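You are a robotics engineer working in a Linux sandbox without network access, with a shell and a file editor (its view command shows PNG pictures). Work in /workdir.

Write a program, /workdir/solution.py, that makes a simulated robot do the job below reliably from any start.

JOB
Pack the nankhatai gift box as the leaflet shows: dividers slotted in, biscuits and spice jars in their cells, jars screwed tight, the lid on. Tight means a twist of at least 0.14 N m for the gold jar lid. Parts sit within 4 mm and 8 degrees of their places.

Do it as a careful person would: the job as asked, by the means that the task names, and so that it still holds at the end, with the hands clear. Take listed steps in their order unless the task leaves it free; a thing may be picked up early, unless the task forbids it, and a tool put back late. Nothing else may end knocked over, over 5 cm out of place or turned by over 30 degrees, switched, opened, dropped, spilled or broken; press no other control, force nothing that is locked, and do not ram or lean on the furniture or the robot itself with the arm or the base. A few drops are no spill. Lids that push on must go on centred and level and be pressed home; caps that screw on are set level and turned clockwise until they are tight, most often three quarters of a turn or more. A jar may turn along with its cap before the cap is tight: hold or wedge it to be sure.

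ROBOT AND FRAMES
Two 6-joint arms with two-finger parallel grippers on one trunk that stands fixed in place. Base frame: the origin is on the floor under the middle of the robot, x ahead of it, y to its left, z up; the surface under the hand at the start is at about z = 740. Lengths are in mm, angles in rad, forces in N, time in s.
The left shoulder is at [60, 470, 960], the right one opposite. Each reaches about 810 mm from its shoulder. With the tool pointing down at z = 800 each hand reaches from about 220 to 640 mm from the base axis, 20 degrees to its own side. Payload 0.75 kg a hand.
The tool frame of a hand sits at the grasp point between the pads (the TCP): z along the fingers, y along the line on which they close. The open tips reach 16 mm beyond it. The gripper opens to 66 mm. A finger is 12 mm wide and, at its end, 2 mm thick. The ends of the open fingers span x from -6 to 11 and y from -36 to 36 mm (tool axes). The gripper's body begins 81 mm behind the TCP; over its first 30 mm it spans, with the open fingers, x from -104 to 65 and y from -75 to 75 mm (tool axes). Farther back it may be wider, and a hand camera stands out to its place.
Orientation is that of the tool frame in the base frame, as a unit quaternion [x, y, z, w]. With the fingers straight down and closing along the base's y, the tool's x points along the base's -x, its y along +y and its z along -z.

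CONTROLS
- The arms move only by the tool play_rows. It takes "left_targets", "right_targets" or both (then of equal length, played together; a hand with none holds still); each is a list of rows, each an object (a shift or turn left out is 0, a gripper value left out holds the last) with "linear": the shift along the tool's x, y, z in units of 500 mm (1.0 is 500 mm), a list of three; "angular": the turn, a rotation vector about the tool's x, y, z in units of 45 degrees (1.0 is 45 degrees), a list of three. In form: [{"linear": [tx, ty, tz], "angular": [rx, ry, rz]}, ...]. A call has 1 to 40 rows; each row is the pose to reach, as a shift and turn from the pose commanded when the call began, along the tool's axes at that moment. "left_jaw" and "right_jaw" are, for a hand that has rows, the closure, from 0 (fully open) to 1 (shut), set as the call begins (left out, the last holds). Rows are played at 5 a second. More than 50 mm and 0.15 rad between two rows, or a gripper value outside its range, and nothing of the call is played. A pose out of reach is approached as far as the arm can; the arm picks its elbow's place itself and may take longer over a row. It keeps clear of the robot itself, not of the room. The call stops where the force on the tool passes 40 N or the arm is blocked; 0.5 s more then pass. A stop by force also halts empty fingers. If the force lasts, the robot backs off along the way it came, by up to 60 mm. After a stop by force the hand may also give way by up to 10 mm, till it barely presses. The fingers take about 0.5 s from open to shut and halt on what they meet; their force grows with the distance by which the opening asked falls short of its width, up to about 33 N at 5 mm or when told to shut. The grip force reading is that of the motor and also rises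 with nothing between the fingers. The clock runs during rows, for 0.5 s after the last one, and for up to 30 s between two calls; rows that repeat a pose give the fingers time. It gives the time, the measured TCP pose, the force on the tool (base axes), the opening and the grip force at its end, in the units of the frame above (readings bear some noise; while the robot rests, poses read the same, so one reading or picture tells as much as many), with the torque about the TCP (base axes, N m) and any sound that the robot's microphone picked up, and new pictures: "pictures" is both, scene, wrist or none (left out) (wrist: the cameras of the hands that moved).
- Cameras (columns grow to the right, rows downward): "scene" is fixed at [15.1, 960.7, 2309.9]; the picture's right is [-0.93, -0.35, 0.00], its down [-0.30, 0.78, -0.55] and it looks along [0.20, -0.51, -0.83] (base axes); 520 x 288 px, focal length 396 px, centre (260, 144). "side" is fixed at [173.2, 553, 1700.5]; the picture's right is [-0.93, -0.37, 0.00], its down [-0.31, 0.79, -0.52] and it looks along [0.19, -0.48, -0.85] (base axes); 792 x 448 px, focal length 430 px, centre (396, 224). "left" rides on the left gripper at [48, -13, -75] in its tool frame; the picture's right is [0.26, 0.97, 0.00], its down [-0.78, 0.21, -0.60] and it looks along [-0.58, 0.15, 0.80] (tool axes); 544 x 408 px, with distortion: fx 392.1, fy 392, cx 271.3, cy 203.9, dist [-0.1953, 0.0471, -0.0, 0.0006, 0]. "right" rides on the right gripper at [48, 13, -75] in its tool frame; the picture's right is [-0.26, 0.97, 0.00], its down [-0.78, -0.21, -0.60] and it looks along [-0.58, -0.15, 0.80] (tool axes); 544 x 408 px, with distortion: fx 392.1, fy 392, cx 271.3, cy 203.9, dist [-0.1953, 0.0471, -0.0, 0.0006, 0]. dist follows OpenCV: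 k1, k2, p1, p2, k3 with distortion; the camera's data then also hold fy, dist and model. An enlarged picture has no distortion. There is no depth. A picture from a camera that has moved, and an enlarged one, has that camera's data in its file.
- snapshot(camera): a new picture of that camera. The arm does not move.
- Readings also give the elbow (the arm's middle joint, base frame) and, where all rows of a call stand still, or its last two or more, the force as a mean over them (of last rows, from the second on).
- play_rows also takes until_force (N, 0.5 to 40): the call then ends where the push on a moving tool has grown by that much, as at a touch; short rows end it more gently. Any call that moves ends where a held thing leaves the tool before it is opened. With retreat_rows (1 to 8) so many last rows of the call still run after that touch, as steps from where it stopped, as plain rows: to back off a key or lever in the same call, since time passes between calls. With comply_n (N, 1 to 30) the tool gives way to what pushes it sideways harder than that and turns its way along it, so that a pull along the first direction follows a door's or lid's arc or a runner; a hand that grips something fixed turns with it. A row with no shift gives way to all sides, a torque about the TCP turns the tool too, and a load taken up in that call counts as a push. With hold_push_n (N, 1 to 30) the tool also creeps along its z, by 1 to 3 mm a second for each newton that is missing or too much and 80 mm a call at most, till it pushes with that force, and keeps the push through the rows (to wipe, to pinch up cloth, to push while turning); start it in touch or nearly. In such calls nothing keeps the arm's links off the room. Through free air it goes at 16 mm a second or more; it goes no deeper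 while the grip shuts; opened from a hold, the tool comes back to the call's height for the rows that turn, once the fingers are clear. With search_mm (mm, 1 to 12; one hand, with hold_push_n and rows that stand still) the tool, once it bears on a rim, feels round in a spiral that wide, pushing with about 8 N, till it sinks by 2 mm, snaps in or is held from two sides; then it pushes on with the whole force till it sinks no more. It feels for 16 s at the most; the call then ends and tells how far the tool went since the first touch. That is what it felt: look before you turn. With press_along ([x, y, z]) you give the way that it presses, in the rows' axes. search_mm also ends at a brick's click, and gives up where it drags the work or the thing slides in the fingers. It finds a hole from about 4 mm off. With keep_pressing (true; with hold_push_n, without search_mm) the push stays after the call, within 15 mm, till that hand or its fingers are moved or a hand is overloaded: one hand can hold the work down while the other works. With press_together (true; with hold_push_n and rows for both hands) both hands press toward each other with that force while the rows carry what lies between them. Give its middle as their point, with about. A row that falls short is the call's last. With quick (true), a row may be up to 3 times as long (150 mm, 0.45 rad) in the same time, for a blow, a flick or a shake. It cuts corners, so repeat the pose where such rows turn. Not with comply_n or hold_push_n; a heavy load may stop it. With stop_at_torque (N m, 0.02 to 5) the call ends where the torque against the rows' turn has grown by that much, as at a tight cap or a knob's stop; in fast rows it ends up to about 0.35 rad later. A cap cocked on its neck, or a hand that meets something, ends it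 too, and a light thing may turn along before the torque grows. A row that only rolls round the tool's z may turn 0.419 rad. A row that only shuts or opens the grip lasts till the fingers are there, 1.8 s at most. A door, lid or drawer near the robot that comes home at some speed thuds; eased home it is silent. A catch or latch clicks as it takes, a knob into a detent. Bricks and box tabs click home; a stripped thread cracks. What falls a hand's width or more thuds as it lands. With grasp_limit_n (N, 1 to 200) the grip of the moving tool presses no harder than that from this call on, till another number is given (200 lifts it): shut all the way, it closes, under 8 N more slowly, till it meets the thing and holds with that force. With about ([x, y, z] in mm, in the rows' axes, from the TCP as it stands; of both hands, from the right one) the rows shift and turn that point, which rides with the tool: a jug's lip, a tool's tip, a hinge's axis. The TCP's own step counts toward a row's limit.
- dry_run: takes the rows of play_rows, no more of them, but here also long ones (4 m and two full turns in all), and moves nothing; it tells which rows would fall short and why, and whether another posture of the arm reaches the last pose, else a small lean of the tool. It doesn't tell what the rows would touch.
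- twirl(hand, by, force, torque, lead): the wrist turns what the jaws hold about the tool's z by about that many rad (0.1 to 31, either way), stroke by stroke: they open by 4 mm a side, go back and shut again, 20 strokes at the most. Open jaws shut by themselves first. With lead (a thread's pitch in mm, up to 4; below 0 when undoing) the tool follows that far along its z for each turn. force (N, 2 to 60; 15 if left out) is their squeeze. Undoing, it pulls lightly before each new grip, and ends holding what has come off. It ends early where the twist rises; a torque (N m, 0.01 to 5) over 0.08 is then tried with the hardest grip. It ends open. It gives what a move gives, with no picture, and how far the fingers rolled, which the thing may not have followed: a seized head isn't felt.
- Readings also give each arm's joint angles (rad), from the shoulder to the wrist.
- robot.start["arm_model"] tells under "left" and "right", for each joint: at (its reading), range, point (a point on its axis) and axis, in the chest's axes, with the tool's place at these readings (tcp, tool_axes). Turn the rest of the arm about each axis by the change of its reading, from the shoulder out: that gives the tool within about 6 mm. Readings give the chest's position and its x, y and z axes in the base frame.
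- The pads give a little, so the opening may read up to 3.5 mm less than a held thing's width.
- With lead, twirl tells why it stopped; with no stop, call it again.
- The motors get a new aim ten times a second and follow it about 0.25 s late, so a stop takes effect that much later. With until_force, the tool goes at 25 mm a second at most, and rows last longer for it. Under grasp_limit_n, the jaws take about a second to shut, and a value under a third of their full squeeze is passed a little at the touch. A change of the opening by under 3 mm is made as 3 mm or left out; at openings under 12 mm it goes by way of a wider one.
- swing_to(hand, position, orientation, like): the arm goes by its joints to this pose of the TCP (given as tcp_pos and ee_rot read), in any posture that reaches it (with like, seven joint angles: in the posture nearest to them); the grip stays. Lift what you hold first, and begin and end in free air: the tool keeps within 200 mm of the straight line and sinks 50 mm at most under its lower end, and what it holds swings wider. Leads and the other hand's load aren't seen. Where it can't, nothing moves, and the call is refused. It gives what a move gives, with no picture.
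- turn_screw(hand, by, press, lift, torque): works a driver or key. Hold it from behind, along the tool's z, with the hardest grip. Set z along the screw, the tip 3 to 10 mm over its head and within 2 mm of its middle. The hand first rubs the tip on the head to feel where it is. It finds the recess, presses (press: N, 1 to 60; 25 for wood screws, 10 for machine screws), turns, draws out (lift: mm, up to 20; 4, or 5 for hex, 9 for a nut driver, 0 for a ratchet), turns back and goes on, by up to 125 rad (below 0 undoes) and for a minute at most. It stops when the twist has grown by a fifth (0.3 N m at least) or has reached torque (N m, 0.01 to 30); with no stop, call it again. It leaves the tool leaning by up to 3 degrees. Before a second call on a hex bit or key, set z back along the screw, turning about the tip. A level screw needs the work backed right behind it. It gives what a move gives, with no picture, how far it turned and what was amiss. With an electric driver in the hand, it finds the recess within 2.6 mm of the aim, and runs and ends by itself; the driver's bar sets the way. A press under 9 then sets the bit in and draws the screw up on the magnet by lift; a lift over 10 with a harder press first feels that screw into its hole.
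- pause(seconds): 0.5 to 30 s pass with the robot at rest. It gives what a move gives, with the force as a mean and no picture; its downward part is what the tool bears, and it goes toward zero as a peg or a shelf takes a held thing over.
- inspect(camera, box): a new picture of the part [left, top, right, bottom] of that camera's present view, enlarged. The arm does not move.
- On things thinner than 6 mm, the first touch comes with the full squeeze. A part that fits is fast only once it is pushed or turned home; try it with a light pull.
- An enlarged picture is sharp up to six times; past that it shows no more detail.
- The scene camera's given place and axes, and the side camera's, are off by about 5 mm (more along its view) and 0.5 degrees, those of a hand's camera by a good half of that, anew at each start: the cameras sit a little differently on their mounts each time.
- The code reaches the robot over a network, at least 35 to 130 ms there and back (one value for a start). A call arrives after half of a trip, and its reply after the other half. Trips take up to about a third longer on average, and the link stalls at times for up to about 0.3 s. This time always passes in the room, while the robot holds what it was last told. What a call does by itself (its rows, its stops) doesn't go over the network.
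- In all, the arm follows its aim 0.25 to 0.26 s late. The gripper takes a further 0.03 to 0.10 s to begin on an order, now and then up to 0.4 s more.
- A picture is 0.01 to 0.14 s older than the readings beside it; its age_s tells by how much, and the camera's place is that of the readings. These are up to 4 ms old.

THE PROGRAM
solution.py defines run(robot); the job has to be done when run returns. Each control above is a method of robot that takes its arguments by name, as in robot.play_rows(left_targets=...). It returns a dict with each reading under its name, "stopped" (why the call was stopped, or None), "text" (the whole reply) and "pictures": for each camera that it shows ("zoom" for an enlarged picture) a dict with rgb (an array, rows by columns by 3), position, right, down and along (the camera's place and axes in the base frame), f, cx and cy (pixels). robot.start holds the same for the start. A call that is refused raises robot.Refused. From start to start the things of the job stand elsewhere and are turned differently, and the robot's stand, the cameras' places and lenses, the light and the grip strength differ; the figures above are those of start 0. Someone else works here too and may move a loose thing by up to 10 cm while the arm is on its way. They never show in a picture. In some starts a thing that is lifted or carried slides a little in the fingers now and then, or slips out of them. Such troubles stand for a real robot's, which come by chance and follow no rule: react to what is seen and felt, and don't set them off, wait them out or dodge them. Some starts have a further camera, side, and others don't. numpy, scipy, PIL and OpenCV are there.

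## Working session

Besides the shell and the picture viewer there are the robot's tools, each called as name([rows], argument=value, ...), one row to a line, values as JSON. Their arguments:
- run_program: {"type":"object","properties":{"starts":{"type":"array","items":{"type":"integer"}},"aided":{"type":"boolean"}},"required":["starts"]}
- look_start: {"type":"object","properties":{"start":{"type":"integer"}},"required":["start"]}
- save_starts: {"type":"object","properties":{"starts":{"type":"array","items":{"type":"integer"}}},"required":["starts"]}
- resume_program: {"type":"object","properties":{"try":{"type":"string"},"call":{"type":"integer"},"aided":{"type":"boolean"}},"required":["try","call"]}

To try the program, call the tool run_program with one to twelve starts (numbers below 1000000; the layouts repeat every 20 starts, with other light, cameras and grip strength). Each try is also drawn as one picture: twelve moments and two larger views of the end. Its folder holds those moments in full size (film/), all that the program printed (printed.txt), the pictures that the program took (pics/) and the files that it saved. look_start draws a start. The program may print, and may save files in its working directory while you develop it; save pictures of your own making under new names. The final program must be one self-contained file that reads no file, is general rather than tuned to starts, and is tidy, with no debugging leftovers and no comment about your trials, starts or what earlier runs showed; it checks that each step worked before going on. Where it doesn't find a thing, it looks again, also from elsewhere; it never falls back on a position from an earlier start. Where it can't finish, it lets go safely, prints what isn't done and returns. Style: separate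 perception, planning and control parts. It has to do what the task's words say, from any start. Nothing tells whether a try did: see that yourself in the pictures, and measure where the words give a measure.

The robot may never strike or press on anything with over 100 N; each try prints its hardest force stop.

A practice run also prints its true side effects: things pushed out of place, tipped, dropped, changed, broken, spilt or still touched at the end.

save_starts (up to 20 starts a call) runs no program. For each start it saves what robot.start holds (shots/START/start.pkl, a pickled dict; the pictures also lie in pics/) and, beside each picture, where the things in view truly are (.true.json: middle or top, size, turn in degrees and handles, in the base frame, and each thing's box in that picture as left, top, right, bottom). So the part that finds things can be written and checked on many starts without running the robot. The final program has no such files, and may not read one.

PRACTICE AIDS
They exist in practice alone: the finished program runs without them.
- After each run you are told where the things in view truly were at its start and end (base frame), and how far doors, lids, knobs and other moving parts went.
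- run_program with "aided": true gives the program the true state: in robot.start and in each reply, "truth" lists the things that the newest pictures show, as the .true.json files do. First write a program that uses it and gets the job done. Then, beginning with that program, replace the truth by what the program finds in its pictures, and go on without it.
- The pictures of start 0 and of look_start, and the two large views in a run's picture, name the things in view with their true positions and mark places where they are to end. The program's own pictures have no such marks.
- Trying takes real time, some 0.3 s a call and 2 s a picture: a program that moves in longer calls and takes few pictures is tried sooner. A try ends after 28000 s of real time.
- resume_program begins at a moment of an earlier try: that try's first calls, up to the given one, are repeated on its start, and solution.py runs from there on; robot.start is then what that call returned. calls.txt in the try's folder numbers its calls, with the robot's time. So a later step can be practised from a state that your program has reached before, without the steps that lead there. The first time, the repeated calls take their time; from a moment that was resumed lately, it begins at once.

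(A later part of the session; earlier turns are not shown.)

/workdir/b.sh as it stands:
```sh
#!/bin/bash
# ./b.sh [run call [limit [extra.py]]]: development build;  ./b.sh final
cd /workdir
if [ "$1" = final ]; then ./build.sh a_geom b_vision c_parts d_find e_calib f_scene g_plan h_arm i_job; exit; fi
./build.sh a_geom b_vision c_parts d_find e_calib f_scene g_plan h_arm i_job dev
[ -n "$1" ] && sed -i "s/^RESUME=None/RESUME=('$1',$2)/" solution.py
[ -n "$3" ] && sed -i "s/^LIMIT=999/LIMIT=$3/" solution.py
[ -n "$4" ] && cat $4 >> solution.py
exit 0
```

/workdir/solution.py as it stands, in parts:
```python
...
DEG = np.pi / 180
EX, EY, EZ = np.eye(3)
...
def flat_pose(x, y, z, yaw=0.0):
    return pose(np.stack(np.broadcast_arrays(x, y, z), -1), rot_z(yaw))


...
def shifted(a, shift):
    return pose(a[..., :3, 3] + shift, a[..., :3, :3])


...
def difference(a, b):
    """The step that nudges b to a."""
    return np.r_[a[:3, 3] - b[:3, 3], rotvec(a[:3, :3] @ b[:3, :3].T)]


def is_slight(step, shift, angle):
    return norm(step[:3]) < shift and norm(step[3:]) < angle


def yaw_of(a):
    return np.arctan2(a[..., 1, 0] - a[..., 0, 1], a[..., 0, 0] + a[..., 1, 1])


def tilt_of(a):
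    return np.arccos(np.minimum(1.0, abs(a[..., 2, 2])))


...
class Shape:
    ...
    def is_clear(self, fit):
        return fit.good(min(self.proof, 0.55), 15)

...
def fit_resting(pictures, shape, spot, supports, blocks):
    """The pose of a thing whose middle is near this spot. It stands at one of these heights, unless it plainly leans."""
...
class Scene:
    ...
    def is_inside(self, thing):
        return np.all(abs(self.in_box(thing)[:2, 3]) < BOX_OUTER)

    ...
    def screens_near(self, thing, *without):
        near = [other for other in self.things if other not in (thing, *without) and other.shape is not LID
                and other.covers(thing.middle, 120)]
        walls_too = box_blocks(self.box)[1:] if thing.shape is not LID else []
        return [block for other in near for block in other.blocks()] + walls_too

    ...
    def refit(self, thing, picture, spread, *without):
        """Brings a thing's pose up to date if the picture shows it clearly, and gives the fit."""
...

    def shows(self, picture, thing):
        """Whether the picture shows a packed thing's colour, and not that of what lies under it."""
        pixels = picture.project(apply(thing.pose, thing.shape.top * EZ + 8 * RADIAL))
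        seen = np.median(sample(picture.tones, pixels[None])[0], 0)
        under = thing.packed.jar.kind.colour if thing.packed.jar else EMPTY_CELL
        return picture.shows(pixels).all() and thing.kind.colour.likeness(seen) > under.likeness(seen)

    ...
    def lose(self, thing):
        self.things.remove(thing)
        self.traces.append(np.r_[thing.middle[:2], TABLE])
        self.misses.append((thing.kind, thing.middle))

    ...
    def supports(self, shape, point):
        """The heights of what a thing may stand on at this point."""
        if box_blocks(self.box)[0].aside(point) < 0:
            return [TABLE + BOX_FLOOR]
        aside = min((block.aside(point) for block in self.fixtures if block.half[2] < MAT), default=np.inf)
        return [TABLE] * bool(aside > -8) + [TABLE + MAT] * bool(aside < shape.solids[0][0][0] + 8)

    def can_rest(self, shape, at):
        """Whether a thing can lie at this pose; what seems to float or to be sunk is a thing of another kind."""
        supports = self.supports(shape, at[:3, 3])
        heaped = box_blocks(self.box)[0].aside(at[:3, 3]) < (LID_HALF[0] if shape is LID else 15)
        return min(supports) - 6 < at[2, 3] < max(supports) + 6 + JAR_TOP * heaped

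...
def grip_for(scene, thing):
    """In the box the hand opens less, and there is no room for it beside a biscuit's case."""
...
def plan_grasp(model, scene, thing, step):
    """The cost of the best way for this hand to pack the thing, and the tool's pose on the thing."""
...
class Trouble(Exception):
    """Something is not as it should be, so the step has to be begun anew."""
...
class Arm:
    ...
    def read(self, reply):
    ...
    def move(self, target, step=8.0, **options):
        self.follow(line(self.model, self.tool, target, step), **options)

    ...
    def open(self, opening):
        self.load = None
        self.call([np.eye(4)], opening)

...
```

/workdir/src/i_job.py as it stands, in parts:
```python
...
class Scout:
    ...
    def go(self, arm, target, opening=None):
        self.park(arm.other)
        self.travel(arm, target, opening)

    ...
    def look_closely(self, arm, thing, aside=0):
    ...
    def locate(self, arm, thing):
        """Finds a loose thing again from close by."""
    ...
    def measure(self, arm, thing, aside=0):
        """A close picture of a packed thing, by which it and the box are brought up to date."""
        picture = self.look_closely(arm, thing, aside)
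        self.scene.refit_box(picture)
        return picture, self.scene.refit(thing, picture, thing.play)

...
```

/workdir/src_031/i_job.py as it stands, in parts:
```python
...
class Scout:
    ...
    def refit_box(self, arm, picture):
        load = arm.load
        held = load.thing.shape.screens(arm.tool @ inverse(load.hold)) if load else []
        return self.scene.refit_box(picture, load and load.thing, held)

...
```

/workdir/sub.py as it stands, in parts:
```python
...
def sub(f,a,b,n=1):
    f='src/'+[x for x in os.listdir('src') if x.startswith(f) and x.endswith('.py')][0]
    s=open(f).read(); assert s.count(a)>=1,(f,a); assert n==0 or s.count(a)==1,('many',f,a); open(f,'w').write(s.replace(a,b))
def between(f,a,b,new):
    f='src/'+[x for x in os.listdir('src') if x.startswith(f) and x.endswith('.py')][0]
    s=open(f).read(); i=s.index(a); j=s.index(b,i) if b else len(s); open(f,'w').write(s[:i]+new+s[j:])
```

```bash
cd /workdir; cat src/i_job.py
```

```text
# =============================================================================
# Control: looking about
# =============================================================================

class Scout:
    """Moves the hands, one at a time, and keeps the scene up to date with their cameras."""
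    ROUGHLY = [20, 20, 15, 0.1, 0.1, 0.1]
    CALIBRATION_VIEWS = [(420, 10, 0, 0), (320, 10, 0, 0), (230, 25, 0, 0), (400, 40, 0, 0), (250, 15, 25, 40),
                         (250, 20, 0, 90), (250, 15, -25, -40), (250, 20, 0, -90), (350, 30, -20, -30),
                         (350, 30, 20, 30)]
    SURVEY_AIMS = [(330, 60), (470, 60), (610, 60), (610, 270), (470, 270), (330, 270),
                   (330, 480), (470, 480), (610, 480)]

    def __init__(self, robot):
        self.scene = Scene()
        self.arms = left, right = Arm(robot, "left"), Arm(robot, "right")
        left.other, right.other = right, left
        self.models = [arm.model for arm in self.arms]

    def travel(self, arm, target, opening=None):
        points, thing = hand_points(opening or arm.gap), arm.load and arm.load.thing
        if thing:
            points = np.vstack([points] + [block.faces(10) for block in thing.shape.blocks(inverse(arm.load.hold))])
        arm.follow(route(arm.model, arm.tool, target, points, self.scene.obstacles(thing)), opening=opening)

    def park(self, arm):
        if norm(difference(arm.tool, arm.rest)[:3]) > 80:
            self.travel(arm, arm.rest)

    def go(self, arm, target, opening=None):
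        self.park(arm.other)
        self.travel(arm, target, opening)

    def look(self, arm, target, *wishes, **more):
        tool = viewpoint(arm.model, self.scene.obstacles(), np.array(target, float), *wishes, **more)
        if tool is None:
            raise Trouble(f"the {arm.side} hand has no place to look from")
        self.go(arm, tool, None if arm.load else Arm.OPEN)
        return arm.picture()

    def look_over(self, arm, middle, aside=0):
        """A picture of the whole box or lid."""
        return self.look(arm, middle - 45 * rot_z(heading(arm.model, middle))[:, 0], 320, -12, aside)

    def nearest_arm(self, point):
        return min(self.arms, key=lambda arm: norm(point - arm.kinematics.shoulder) + 1000 * bool(arm.load))

    def calibrate(self):
        """Each hand looks at the box from many sides; all begins anew if the box moves meanwhile."""
        for attempt, aim in enumerate(((500, 0), (420, 120), (420, -80), (500, 0), (350, 0)), 1):
            rough = search_box(self.look(self.arms[0], aim + (TABLE,), 450, 10), self.ROUGHLY, UPRIGHT_READING)
            if rough and self.calibrate_on(Calibration(self.models, rough.pose, 70 * attempt)):
                return
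        raise Trouble("the box is not to be found")

    def calibrate_on(self, calibration):
        for arm in self.arms:
            floors, misses = [], 0
            for view in self.CALIBRATION_VIEWS:
                floor = self.sight_box(arm, calibration, view)
                floors += [] if floor is None else [floor]
                misses += floor is None
                if misses == 3:
                    return False
            arm.cast = cast_of(np.vstack(floors)).astype(np.float32)
        self.scene.box = calibration.box
        return any(self.sight_box(self.arms[0], calibration, view) is not None for view in self.CALIBRATION_VIEWS[1:3])

    def sight_box(self, arm, calibration, view):
        """Adds a view to the calibration and gives the colours of the box's floor in it; None if it is of no use."""
        picture = self.look(arm, calibration.box[:3, 3], *view)
        fit = fit_box(picture, self.ROUGHLY, calibration.box)
        if fit and calibration.add(arm.model, arm.joints, picture, fit):
            return floor_colours(picture, fit.pose)
        return None

    def survey(self, out=-10):
        """Pictures of the whole table."""
        return [self.look(arm, (x, y * np.sign(arm.rest[1, 3]), TABLE + 10), 390, out, facing=0)
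                for arm in self.arms for x, y in self.SURVEY_AIMS]

    def explore(self):
        self.calibrate()
        pictures = self.survey()
        self.find_box(self.arms[1])
        self.scene.edges, self.scene.fixtures = find_surroundings(pictures, self.scene.box)
        self.scene.take_stock(pictures)
        if not self.knows_all():
            self.scene.take_stock(self.survey(out=12))

    def knows_all(self):
        return not any(self.scene.missing(kind) for kind in KINDS)

    def follow_traces(self):
        """Looks for what has gone missing around the places where it last was."""
        while self.scene.traces:
            trace = self.scene.traces.pop()
            for out, aside in ((-10, 0), (10, 20), (10, -20)):
                if not self.knows_all():
                    self.scene.take_stock([self.look(self.nearest_arm(trace), trace, 340, out, aside)])

    def find_box(self, arm):
        """A picture of the box, which is searched for if it isn't where it was."""
        for aside in (0, 20, -20):
            picture = self.look_over(arm, self.scene.box[:3, 3] + BOX_RIM * EZ, aside)
            if self.scene.refit_box(picture, leeway=40):
                return picture
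            wide = self.look(arm, self.scene.box[:3, 3], 450, 0, aside)
            fit = search_box(wide, [20, 20, 2, 0.01, 0.01, 0.1], self.scene.box)
            if fit:
                self.scene.move_box(fit.pose)
        raise Trouble("the box is not to be found")

    def look_closely(self, arm, thing, aside=0):
        if thing.shape in DIVIDERS:
            facing = heading(arm.model, thing.middle)
            facing += wrapped(yaw_of(thing.pose) + np.pi / 2 - facing, np.pi)
            return self.look(arm, thing.middle, 260, 8, aside, facing=facing)
        if thing.shape is LID:
            return self.look_over(arm, thing.middle, aside)
        return self.look(arm, thing.middle, 190, 8 if thing.shape is CAP else -12, aside)

    def locate(self, arm, thing):
        """Finds a loose thing again from close by."""
        scene = self.scene
        for aside in (0, 22):
            picture = self.look_closely(arm, thing, aside)
            fit = fit_resting([picture], thing.shape, flat_pose(*thing.middle, yaw_of(thing.pose)),
                              scene.supports(thing.shape, thing.middle), scene.screens_near(thing))
            if thing.shape.is_clear(fit) and scene.can_rest(thing.shape, fit.pose):
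                thing.pose = fit.pose
                return
        scene.lose(thing)
        raise Trouble(f"the {thing.kind.name} is no longer where it was")

    def measure(self, arm, thing, aside=0):
        """A close picture of a packed thing, by which it and the box are brought up to date."""
        picture = self.look_closely(arm, thing, aside)
        self.scene.refit_box(picture)
        return picture, self.scene.refit(thing, picture, thing.play)

    def check_box(self, arm, new=None, closely=False):
        """Looks into the box. What isn't in its place on a closer look counts as loose again."""
        scene, overview = self.scene, self.find_box(arm)
        for thing in scene.packed():
            if thing.shape in DIVIDERS and thing is not new or scene.is_covered(thing):
                continue
            for aside in (0, 18) if closely or thing is new and thing.shape is BISCUIT else (None, 0, 18):
                if aside is None:
                    picture, fit = overview, scene.refit(thing, overview, thing.play)
                else:
                    picture, fit = self.measure(arm, thing, aside)
                if thing.shape in DIVIDERS:
                    is_there = thing.shape.is_clear(fit)
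                else:
                    is_there = fit.good(0.35, 15) and (thing is not new or scene.shows(picture, thing))
                if is_there and scene.is_in_place(thing):
                    break
            else:
                print(f"The {thing.kind.name} isn't in its place.")
                thing.packed = None


# =============================================================================
# Control: the job
# =============================================================================

class Packer(Scout):
    """Works through the leaflet's steps; after any trouble it looks again and takes up the work anew."""
    PATIENCE = 25
    TIGHT = 0.14        # N m
    FULL_THREAD = 5.5   # rad; a cap that feels tight sooner is tried once more

    def work(self):
        self.explore()
        setbacks = 0
        while self.scene.to_do() and setbacks < self.PATIENCE:
            count = len(self.scene.to_do())
            try:
                self.do(easiest_step(self.models, self.scene))
            except Trouble as trouble:
                print(f"Trouble: {trouble}.")
                self.recover()
            setbacks += len(self.scene.to_do()) >= count

    def do(self, step):
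        scene = self.scene
        if step.kind is None:
            self.bring_box(step)
            return scene.allows(step) and self.tighten(step)
        for out in (-10, 12):
            if not scene.loose(step.kind):
                scene.take_stock(self.survey(out))
        thing = choose_thing(self.models, scene, step)
        if thing is None:
            raise Trouble(f"no {step.kind.name} is to be found")
        self.bring_box(step, [take_option(model, scene, thing) for model in self.models])
        if thing.shape is LID and not scene.is_inside(thing):
            self.check_box(self.nearest_arm(scene.box[:3, 3]), closely=True)
        if not scene.allows(step):
            return None
        arm = min(self.arms, key=lambda arm: plan_grasp(arm.model, scene, thing, step)[0])
        if step.jar:
            self.measure(arm, scene.packed_for(step.jar))
        self.locate(arm, thing)
        self.grasp(arm, thing, step)
        if scene.is_in_cell(thing, step):
            self.nudge(arm, step)
        else:
            self.lift(arm)
            self.put(arm, step)
        return self.check_lid(arm, thing) if thing.shape is LID else self.check_part(arm, thing, step)

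    def bring_box(self, step, options=None):
        """Slides the box to where the step can be done well."""
        for _ in range(3):
            free = [arm.model for arm in self.arms if not arm.load]
            slide = plan_slide(self.models, free, self.scene, step, options)
            if slide is None:
                return
            self.slide_box(self.arms[self.models.index(slide.model)], slide)

    def slide_box(self, arm, slide):
        scene = self.scene
        for _ in range(2):
            self.find_box(arm)
            if norm(difference(scene.box, slide.path[0])[:3]) > 6:
                return
            self.go(arm, shifted(scene.box @ slide.hold, 28 * EZ), WALL_GRIP.opening)
            if scene.refit_box(arm.picture(), weakest=-1):
                break
        arm.move(scene.box @ slide.hold)
        arm.shut(WALL_GRIP)
        hold = inverse(scene.box) @ arm.tool
        tools = [arm.tool] + list(slide.path[1:] @ hold)
        try:
            arm.follow([q for a, b in zip(tools, tools[1:]) for q in line(arm.model, a, b, 8)], touch=True)
        finally:
            scene.move_box(arm.tool @ inverse(hold))
        arm.relax()
        arm.open(WALL_GRIP.release)
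        arm.rise(45)
        self.check_box(arm)

    def grasp(self, arm, thing, step):
        scene = self.scene
        for _ in range(3):
            grip, before = grip_for(scene, thing), thing.pose
            cost, grasp = plan_grasp(arm.model, scene, thing, step)
            if not np.isfinite(cost):
                raise Trouble(f"the {thing.kind.name} is out of reach")
            self.go(arm, thing.pose @ shifted(grasp, (thing.shape.top - grip.tips + 14) * EZ), grip.opening)
            picture, lean = arm.picture(), 0.015 + 0.4 * tilt_of(thing.pose)
            if scene.is_inside(thing):
                scene.refit_box(picture)
            if not thing.shape.is_clear(scene.refit(thing, picture, [2.5, 2.5, 1.5, lean, lean, 0.04])):
                self.locate(arm, thing)
            elif is_slight(difference(thing.pose, before), 4, 5 * DEG):
                break
        else:
            raise Trouble(f"the {thing.kind.name} isn't seen clearly")
        arm.move(thing.pose @ shifted(grasp, (thing.shape.top - grip.tips + 3) * EZ))
        arm.move(thing.pose @ grasp, step=6)
        arm.shut(grip)
        arm.load = Load(thing, grip, pinched(inverse(thing.pose) @ arm.tool, grasp), thing.pose)

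    @staticmethod
    def lift(arm):
        load = arm.load
        for height in (24, 14, 14):
            arm.rise(height)
            if (load.thing.pose - load.origin)[2, 3] > 14:
                return
        raise Trouble(f"the {load.thing.kind.name} is stuck")

    def nudge(self, arm, step):
        """Slides the held thing to the middle of its cell."""
        thing = arm.load.thing
        place = min(self.scene.box @ step.place @ thing.shape.alike, key=lambda at: norm(difference(at, thing.pose)))
        now = flat_pose(*thing.middle[:2], place[2, 3], yaw_of(thing.pose))
        arm.reach(shifted(place, EZ) @ inverse(now) @ arm.tool)
        self.let_go(arm)
        thing.pose, thing.packed = place, step

    def put(self, arm, step):
        thing = arm.load.thing
        for attempt in range(6):
            place = self.line_up(arm, step)
            if self.lower(arm, place) < arm.load.grip.slack + 0.3 * attempt:
                break
            print(f"The {thing.kind.name} has caught on something.")
            arm.relax()
            arm.rise(24)
            if step.jar:
                self.measure(arm.other, self.scene.packed_for(step.jar))
        else:
            raise Trouble(f"the {thing.kind.name} won't go in")
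        self.let_go(arm)
        thing.pose, thing.packed = flat_pose(*thing.pose[:2, 3], place[2, 3], yaw_of(thing.pose)), step

    def line_up(self, arm, step):
        """Brings the held thing over its place, sees both in one picture and gives that place."""
        scene, load = self.scene, arm.load
        grip, trust = load.grip, {}
        for _ in range(6):
            cost, place = plan_place(arm.model, scene, load.thing, step, load.hold)
            if not np.isfinite(cost):
                raise Trouble(f"the place of the {load.thing.kind.name} is out of reach")
            target = shifted(scene.box @ place, grip.hover * EZ) @ load.hold
            self.go(arm, target)
            if not arm.holds(grip):
                raise Trouble(f"the {load.thing.kind.name} has slipped out")
            picture = arm.picture()
            load.hold = refit_hold(picture, arm.tool, load.thing.shape, load.hold)
            if not scene.refit_box(picture, **trust):
                self.find_box(arm.other)
                trust = {"leeway": 8, "weakest": -1}
                self.bring_box(step, [Option(arm.model, load.hold[None], load.hold[None], np.zeros(1))])
            elif is_slight(difference(shifted(scene.box @ place, grip.hover * EZ) @ load.hold, target), 4, 3 * DEG):
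                return scene.box @ place
        raise Trouble(f"the {load.thing.kind.name} can't be lined up")

    @staticmethod
    def lower(arm, place):
        """Lowers the held thing, seats it and gives the height over its place at which it has come to rest."""
        thing, grip, hold = arm.load.thing, arm.load.grip, arm.load.hold

        def height():
            return (thing.pose - place)[2, 3]

        def tool_at(level):
            return shifted(place, level * EZ) @ hold

        arm.reach(tool_at(grip.entry + 4))
        for level in sorted({max(grip.entry - 10, grip.drop), grip.drop}, reverse=True):
            arm.move(tool_at(level), step=4, touch=True)
            if height() > level + 6.5:
                arm.wiggle(tool_at(height() - 7))
                arm.move(tool_at(level), step=4, touch=True)
            if height() > level + 6.5:
                return np.inf
        if grip.press:
            with suppress(Blocked):
                arm.press(tool_at(0), grip.press)
                if height() > grip.slack:
                    arm.wiggle(tool_at(height() - 3))
                arm.press(tool_at(0), grip.press)
        elif norm((thing.pose - place)[:2, 3]) > 1.2:
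            arm.reach(tool_at(grip.drop))
        return height()

    @staticmethod
    def let_go(arm):
        shape, grip = arm.load.thing.shape, arm.load.grip
        arm.relax()
        arm.open(grip.release)
        arm.rise(shape.top - grip.tips + 12)

    def check_part(self, arm, thing, step):
        self.check_box(arm, thing)
        if step.jar and thing.packed:
            jar = self.scene.packed_for(step.jar)
            jar.shape, jar.pose = CLOSED_JAR, shifted(jar.pose, (thing.pose - jar.pose)[:3, 3] * [1, 1, 0])
            self.scene.things.remove(thing)

    def check_lid(self, arm, lid):
        """A lid whose foot is down at the box's floor is home, even if the press has pushed both aside a little."""
        scene = self.scene
        self.locate(arm, lid)
        if np.all(scene.misfit(lid, STEPS[-1]) < (25, 3, 15)) and tilt_of(lid.pose) < 1.5 * DEG:
            seen = lid.pose
            scene.move_box(facing_like(seen, scene.box))
            lid.pose, lid.packed = seen, STEPS[-1]
        else:
            print("The box lid isn't home.")
            lid.packed = None

    def tighten(self, step):
        """Screws a cap down, stroke by stroke; the jar's corners wedge in its cell and hold it."""
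        scene, grip = self.scene, TWIST_GRIP
        jar = scene.packed_for(step.jar)
        arm = min(self.arms, key=lambda arm: twist_costs(arm.model, scene.box, step))
        self.go(arm, upright(arm.model, apply(jar.pose, (grip.tips + 25) * EZ), -ROLL_LIMIT), grip.opening)
        picture = arm.picture()
        is_seen = scene.refit_box(picture)
        cap = Thing(JAR_CAP, jar.pose @ pose(CAP_SET_ON * EZ))
        if not (is_seen and CAP.is_clear(scene.refit(cap, picture, [2.5, 2.5, 1.5, 0.01, 0.01, 0.01], jar))):
            raise Trouble(f"the lid of the {jar.kind.name} isn't where it was")
        axis = apply(scene.box @ step.jar.place, grip.tips * EZ)
        middle, turned, was_stiff = cap.pose[:2, 3], 0.0, False
        for _ in range(5):
            arm.reach(upright(arm.model, np.r_[middle, axis[2]], -ROLL_LIMIT))
            arm.shut(grip)
            is_stiff = self.stroke(arm, axis)
            arm.relax()
            middle, turned = apply(arm.tool, PAD)[:2], turned + arm.joints[5] + ROLL_LIMIT
            if is_stiff and (was_stiff or turned > self.FULL_THREAD):
                jar.shape = TIGHT_JAR
                square = upright(arm.model, apply(arm.tool, FINGER_END), arm.joints[5] - WEDGE_TURN)
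                arm.move(square, touch=True)
                arm.reach(shifted(square, (axis - apply(square, FINGER_END)) * [1, 1, 0] + EZ))
                arm.relax()
                break
            was_stiff = is_stiff
            arm.open(grip.release)
            arm.rise(9)
            arm.follow([np.r_[arm.joints[:5], -ROLL_LIMIT]])
        jar.pose = flat_pose(*apply(arm.tool, PAD)[:2], jar.pose[2, 3], yaw_of(scene.box))
        arm.open(grip.release)
        arm.rise(25)
        self.check_box(arm)

    def stroke(self, arm, axis):
        """Rolls the wrist clockwise round the axis; True once the twist is over its mark beyond the readings' doubt.

        The hand presses harder while the twist lasts, so that the box doesn't turn. The stroke ends
        early where the fingers slip off the cap's middle or slide down it.
        """
        twists, gap = np.zeros(2), arm.gap
        while arm.joints[5] < ROLL_LIMIT - 0.2 and (twists > 0.1).sum() < 12:
            roll = 0.3 if twists[-1] < 0.05 and twists[-2] < 0.09 else 0.06
            arm.press(upright(arm.model, axis, arm.joints[5] + roll), TWIST_GRIP.press + 0.3 * (twists > 0.1).sum(), roll)
            twists = np.r_[twists, arm.twist()]
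            if (twists[-2:].min() > self.TIGHT + 0.06
                    or any(twists[-count:].mean() > self.TIGHT + 0.075 / count ** 0.5 for count in range(3, 9))):
                return True
            if apply(arm.tool, FINGER_END)[2] < axis[2] - 5 or arm.gap < gap - 1.3:
                break
        return False

    def free_hands(self):
        """Puts back what is held, lets go and rises."""
        for arm in self.arms:
            load = arm.load
            arm.relax()
            if load and arm.holds(load.grip):
                if norm((load.thing.pose - load.origin)[:2, 3]) > 10:
                    self.go(arm, shifted(load.origin, 30 * EZ) @ load.hold)
                    arm.reach(shifted(load.origin, 12 * EZ) @ load.hold)
                arm.move(load.origin @ load.hold, step=5, touch=True)
                if (load.thing.pose - load.origin)[2, 3] > 4:
                    arm.wiggle(load.origin @ load.hold)
                self.let_go(arm)
                continue
            if load:
                fallen = load.thing.pose
                load.thing.pose = flat_pose(*fallen[:2, 3], load.origin[2, 3], yaw_of(fallen))
            arm.open(min(arm.gap + 10, Arm.OPEN))
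            if arm.tool[2, 3] < TABLE + 110:
                arm.rise(50)

    def recover(self):
        try:
            self.free_hands()
            arm = self.nearest_arm(self.scene.box[:3, 3])
            lids = list(filter(self.scene.is_inside, self.scene.loose(BOX_LID)))
            self.check_lid(arm, *lids) if lids else self.check_box(arm)
            self.follow_traces()
        except Trouble as trouble:
            print(f"More trouble: {trouble}.")


def run(robot):
    packer = Packer(robot)
    try:
        packer.work()
    except Exception as trouble:
        print(f"Giving up: {trouble}.")
    try:
        if any(arm.load for arm in packer.arms):
            packer.free_hands()
        for arm in packer.arms:
            packer.park(arm)
    except Trouble as trouble:
        print(f"The hands aren't clear: {trouble}.")
    left = [step.name for step in packer.scene.to_do()]
    print("Not done: " + "; ".join(left) + "." if left else "The box is packed and closed.")
```

```bash
cd /workdir; cat t77.py; cat lib4.py; cat sub.py; cat show.py; cat lg.sh; cat ev.py; cat xa.py
```

```text
from t53 import *
for r,n,va,vb,i,c,tl,sup in pickle.load(open('lean.pkl','rb')):
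    a,b=getpic(va),getpic(vb); sc=b.scene; t=sc.things[i]
    f=fit_resting([a,b],t.shape,flat_pose(*t.middle,yaw_of(t.pose)),sup,sc.screens_near(t))
    print(r[9:],n,t.kind.name[:7],len(sup),'true tilt',tl,'z',c['centre'][2],'| old %.0f'%(tilt_of(t.pose)/DEG),'%.1f'%t.pose[2,3],'| joint %.0f'%(tilt_of(f.pose)/DEG),'%.1f'%f.pose[2,3],'%d/%d'%(f.matched,f.seen),'!!!' if abs(tilt_of(f.pose)/DEG-tl)>5 else '', '???' if abs(tilt_of(t.pose)/DEG-tl)>5 else '')
import pickle,cv2,numpy as np,glob,time,io,sys
exec(''.join(open(f'/workdir/src/{n}.py').read() for n in ('a_geom','b_vision','c_parts','d_find','e_calib','f_scene','g_plan','h_arm','i_job')))
from mont import mont
np.set_printoptions(precision=1,suppress=True,linewidth=200)
_l=open('/workdir/lib2.py').read(); exec(_l[_l.index('def ray'):_l.index('def log(')])
def fmt(d): return '['+' '.join('%.1f'%v for v in np.r_[d[:3],d[3:]/DEG])+']'
def loads(b):
    g=dict(globals()); g.update({'STEP%d'%i:s for i,s in enumerate(STEPS)}); g['robot']=None
    return type('U',(pickle.Unpickler,),{'persistent_load':lambda s,p:g[p]})(io.BytesIO(b)).load()
def rundir(r): return glob.glob('/workdir/runs/%03d_*'%r)[0] if isinstance(r,int) else '/workdir/runs/'+r
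def raw(r):
    f=open(rundir(r)+'/pics.pkl','rb'); out={}
    while 1:
        try: v=pickle.load(f); out[v[0]]=v
        except EOFError: return out
def getpic(v):
    n,tag,side,q,cam,cast,tool,gap,st=v; q=dict(q); q['rgb']=cv2.imdecode(np.frombuffer(q['rgb'],np.uint8),1)
    p=Picture(q,cam,cast); p.n=n; p.tag=tag; p.side=side; p.tool=tool; p.gap=gap; p.scene,p.load=loads(st); return fingers(p)
def overlay(p,k=1.5,things=True):
    sc=p.scene; im=draw(p,box_outline,sc.box if sc.box is not None else np.eye(4),k,col=(255,255,0))
    for t in sc.things if things else []:
        P=p.tool@inverse(p.load.hold) if p.load and p.load.thing is t else t.pose
        if (P[:3,3]-p.camera[:3,3])@p.camera[:3,2]>30: draw(p,t.shape.outline,P,k,im,(0,255,0))
    cv2.putText(im,str(p.n),(5,20),0,.7,(0,255,255),2); return im
def sheet(ims,cols,name='v/o.png'):
    h=max(i.shape[0] for i in ims); w=max(i.shape[1] for i in ims); rows=-(-len(ims)//cols); out=np.zeros((rows*h,cols*w,3),np.uint8)
    for i,m in enumerate(ims): out[i//cols*h:i//cols*h+m.shape[0],i%cols*w:i%cols*w+m.shape[1]]=m
    cv2.imwrite('/workdir/'+name,out)
import os; os.chdir('/workdir')
def sub(f,a,b,n=1):
    f='src/'+[x for x in os.listdir('src') if x.startswith(f) and x.endswith('.py')][0]
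    s=open(f).read(); assert s.count(a)>=1,(f,a); assert n==0 or s.count(a)==1,('many',f,a); open(f,'w').write(s.replace(a,b))
def between(f,a,b,new):
    f='src/'+[x for x in os.listdir('src') if x.startswith(f) and x.endswith('.py')][0]
    s=open(f).read(); i=s.index(a); j=s.index(b,i) if b else len(s); open(f,'w').write(s[:i]+new+s[j:])
from lib4 import *
r=sys.argv[1]; R=raw(int(r) if r.isdigit() else r); ns=[int(x) for x in sys.argv[2:]]
sheet([overlay(getpic(R[n]),1.5 if len(ns)<=4 else 1) for n in ns],2 if len(ns)<=4 else 3)
#!/bin/bash
# lg.sh run from to : compact log between two patterns
sed -n "/$2/,/$3/p" runs/$1/dev.txt | grep -v "in box.*moved \[ *-\?0\.[0-9]* *-\?0\.[0-9]* *\]  $" | grep -v " sight " | sed 's/^ *//; s/ gap [0-9.]*$//; s/the commanded pose.*//' | cut -c1-${4:-170}
"""ev.py RUN... : end errors from the last logged truth;  ev.py - : from pasted 'truly, at the end' lines"""
import re,sys,pickle,numpy as np
def judge(items,label):
    b=next(x for x in items if x[0]=='gift box'); a=np.radians(b[2]); R=np.array([[np.cos(a),np.sin(a)],[-np.sin(a),np.cos(a)]])
    s=next(x for x in items if 'saffron' in x[0]); flip=-1 if (R@(s[1][:2]-b[1][:2]))[0]>0 else 1
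    P={'long':[(0,28.75),(0,-28.75)],'short':[(31.25,0),(-31.25,0)],'saffron':[(-62.5,0)],'pistachio':[(0,0)],'clove':[(62.5,0)],'cocoa':[(-62.5,57.5),(62.5,-57.5)],'rose':[(0,57.5),(0,-57.5)],'cardamom':[(62.5,57.5),(-62.5,-57.5)],'box lid':[(0,0)],'jar lid':[(-62.5,0),(0,0),(62.5,0)]}
    Z={'long':756.5,'short':756.5,'saffron':768,'pistachio':768,'clove':768,'cocoa':762,'rose':762,'cardamom':762,'box lid':784,'jar lid':787}
    out=[];worst=(0,'');wy=0
    for n,c,y in items:
        k=next((k for k in P if k in n),None)
        if k is None: continue
        p=flip*R@(c[:2]-b[1][:2]); d=min(np.linalg.norm(p-q) for q in P[k]); dz=c[2]-Z[k]; e=np.hypot(d,dz)
        per=180 if k in('long','short') else 90; dy=(y-b[2]-90*(k=='short')+per/2)%per-per/2 if k in('long','short','saffron','pistachio','clove','box lid') else 0
        if k=='box lid': dy=(y-b[2]+90)%180-90
        worst=max(worst,(e,k)); wy=max(wy,abs(dy))
        if e>2.9 or abs(dy)>4: out.append('%s %.1f/%+.0f/%+.0f'%(k,d,dz,dy))
    print(label,'n',len(items),'worst %.1f %s, turn %.0f'%(*worst,wy),out)
if sys.argv[1]=='-':
    for i,l in enumerate(sys.stdin):
        it=[(m[0].strip(),np.array(eval(m[1])),float(m[2])) for m in re.findall(r'([a-z ]+) middle (\[[^\]]*\]), turned (-?[\d.]+)',l)]
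        if it: judge(it,i)
else:
    for r in sys.argv[1:]:
        f=open(r+'/truth.pkl','rb')
        while 1:
            try: n,t=pickle.load(f)
            except EOFError: break
        try: judge([(x['name'],np.array(x['centre'],float),x['yaw']) for x in t],r)
        except StopIteration: print(r,'no box')
def _exp(s):
    sc=s.scene; arm=s.arms[1]; g=GRIPS[BISCUIT]; res=[]
    for tips in (18,15,12,17,14,16,13,19,15,10):
        for thing in [t for t in sc.loose() if t.shape is BISCUIT]:
            step=[x for x in sc.to_do() if x.kind is thing.kind][0]; g.tips=tips
            try:
                s.locate(arm,thing); s.grasp(arm,thing,step); h=(inverse(thing.pose)@arm.tool); z=apply(arm.load.hold,FINGER_END)[2]; gap=arm.gap
                s.lift(arm); T=arm.tool
                arm.move(shifted(T,20*EZ)); arm.move(shifted(T,20*EZ+60*EY),step=30); arm.move(shifted(T,20*EZ),step=30)
                hold=refit_hold(arm.picture(),arm.tool,BISCUIT,arm.load.hold); d=fmt(difference(inverse(hold),inverse(arm.load.hold)))
                arm.reach(shifted(arm.load.origin,12*EZ)@arm.load.hold); s.free_hands(); log('RES',tips,thing.kind.name,'z %.1f'%z,gap,'ok',d)
            except Trouble as e:
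                log('RES',tips,thing.kind.name,'z %.1f'%z,gap,str(e)[:60]); s.free_hands()
Packer.work=_exp
```

```bash
cd /workdir; cat > e.py <<'EOF'
from sub import *
sub('f_','''    def shows(self, picture, thing):''','''    def refind(self, thing, pictures):
        """Brings a loose thing's pose up to date if the pictures show it about where it was, and tells whether so."""
        fit = fit_resting(pictures, thing.shape, flat_pose(*thing.middle, yaw_of(thing.pose)),
                          self.supports(thing.shape, thing.middle), self.screens_near(thing))
        is_there = thing.shape.is_clear(fit) and self.can_rest(thing.shape, fit.pose)
        if is_there:
            thing.pose = fit.pose
        return is_there

    def shows(self, picture, thing):''')
between('i_','    def locate(self','    def measure(','''    def locate(self, arm, thing):
        """Finds a loose thing again from close by, and gives the picture that shows it."""
        for aside in (0, 22):
            picture = self.look_closely(arm, thing, aside)
            if self.scene.refind(thing, [picture]):
                return picture
        self.scene.lose(thing)
        raise Trouble(f"the {thing.kind.name} is no longer where it was")

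''')
sub('i_','''        self.locate(arm, thing)
        self.grasp(arm, thing, step)''','''        self.grasp(arm, thing, step)''')
between('i_','    def grasp(self','        arm.move(thing.pose @ shifted(grasp, (thing.shape.top - grip.tips + 3)','''    def grasp(self, arm, thing, step):
        """Takes the thing after a look from right over it. At a mat's edge only two views tell whether it leans."""
        scene, first = self.scene, self.locate(arm, thing)
        for _ in range(3):
            grip, before = grip_for(scene, thing), thing.pose
            cost, grasp = plan_grasp(arm.model, scene, thing, step)
            if not np.isfinite(cost):
                raise Trouble(f"the {thing.kind.name} is out of reach")
            self.go(arm, thing.pose @ shifted(grasp, (thing.shape.top - grip.tips + 14) * EZ), grip.opening)
            picture = arm.picture()
            if scene.is_inside(thing):
                scene.refit_box(picture)
            may_lean = thing.shape.turns > 2 and len(scene.supports(thing.shape, thing.middle)) > 1
            doubt = 0.15 if may_lean and scene.refind(thing, [first, picture]) else 0.4
            lean = 0.015 + doubt * tilt_of(thing.pose)
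            if not thing.shape.is_clear(scene.refit(thing, picture, [2.5, 2.5, 1.5, lean, lean, 0.04])):
                first = self.locate(arm, thing)
            elif is_slight(difference(thing.pose, before), 4, 5 * DEG):
                break
        else:
            raise Trouble(f"the {thing.kind.name} isn't seen clearly")
''')
EOF
python3 e.py; ./b.sh; python3 -c "import ast;ast.parse(open('solution.py').read())"; grep -n "def grasp" -A30 src/i_job.py | head -40
```

```text
242:    def grasp(self, arm, thing, step):
243-        """Takes the thing after a look from right over it. At a mat's edge only two views tell whether it leans."""
244-        scene, first = self.scene, self.locate(arm, thing)
245-        for _ in range(3):
246-            grip, before = grip_for(scene, thing), thing.pose
247-            cost, grasp = plan_grasp(arm.model, scene, thing, step)
248-            if not np.isfinite(cost):
249-                raise Trouble(f"the {thing.kind.name} is out of reach")
250-            self.go(arm, thing.pose @ shifted(grasp, (thing.shape.top - grip.tips + 14) * EZ), grip.opening)
251-            picture = arm.picture()
252-            if scene.is_inside(thing):
253-                scene.refit_box(picture)
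254-            may_lean = thing.shape.turns > 2 and len(scene.supports(thing.shape, thing.middle)) > 1
255-            doubt = 0.15 if may_lean and scene.refind(thing, [first, picture]) else 0.4
256-            lean = 0.015 + doubt * tilt_of(thing.pose)
257-            if not thing.shape.is_clear(scene.refit(thing, picture, [2.5, 2.5, 1.5, lean, lean, 0.04])):
258-                first = self.locate(arm, thing)
259-            elif is_slight(difference(thing.pose, before), 4, 5 * DEG):
260-                break
261-        else:
262-            raise Trouble(f"the {thing.kind.name} isn't seen clearly")
263-        arm.move(thing.pose @ shifted(grasp, (thing.shape.top - grip.tips + 3) * EZ))
264-        arm.move(thing.pose @ grasp, step=6)
265-        arm.shut(grip)
266-        arm.load = Load(thing, grip, pinched(inverse(thing.pose) @ arm.tool, grasp), thing.pose)
267-
268-    @staticmethod
269-    def lift(arm):
270-        load = arm.load
271-        for height in (24, 14, 14):
272-            arm.rise(height)
```

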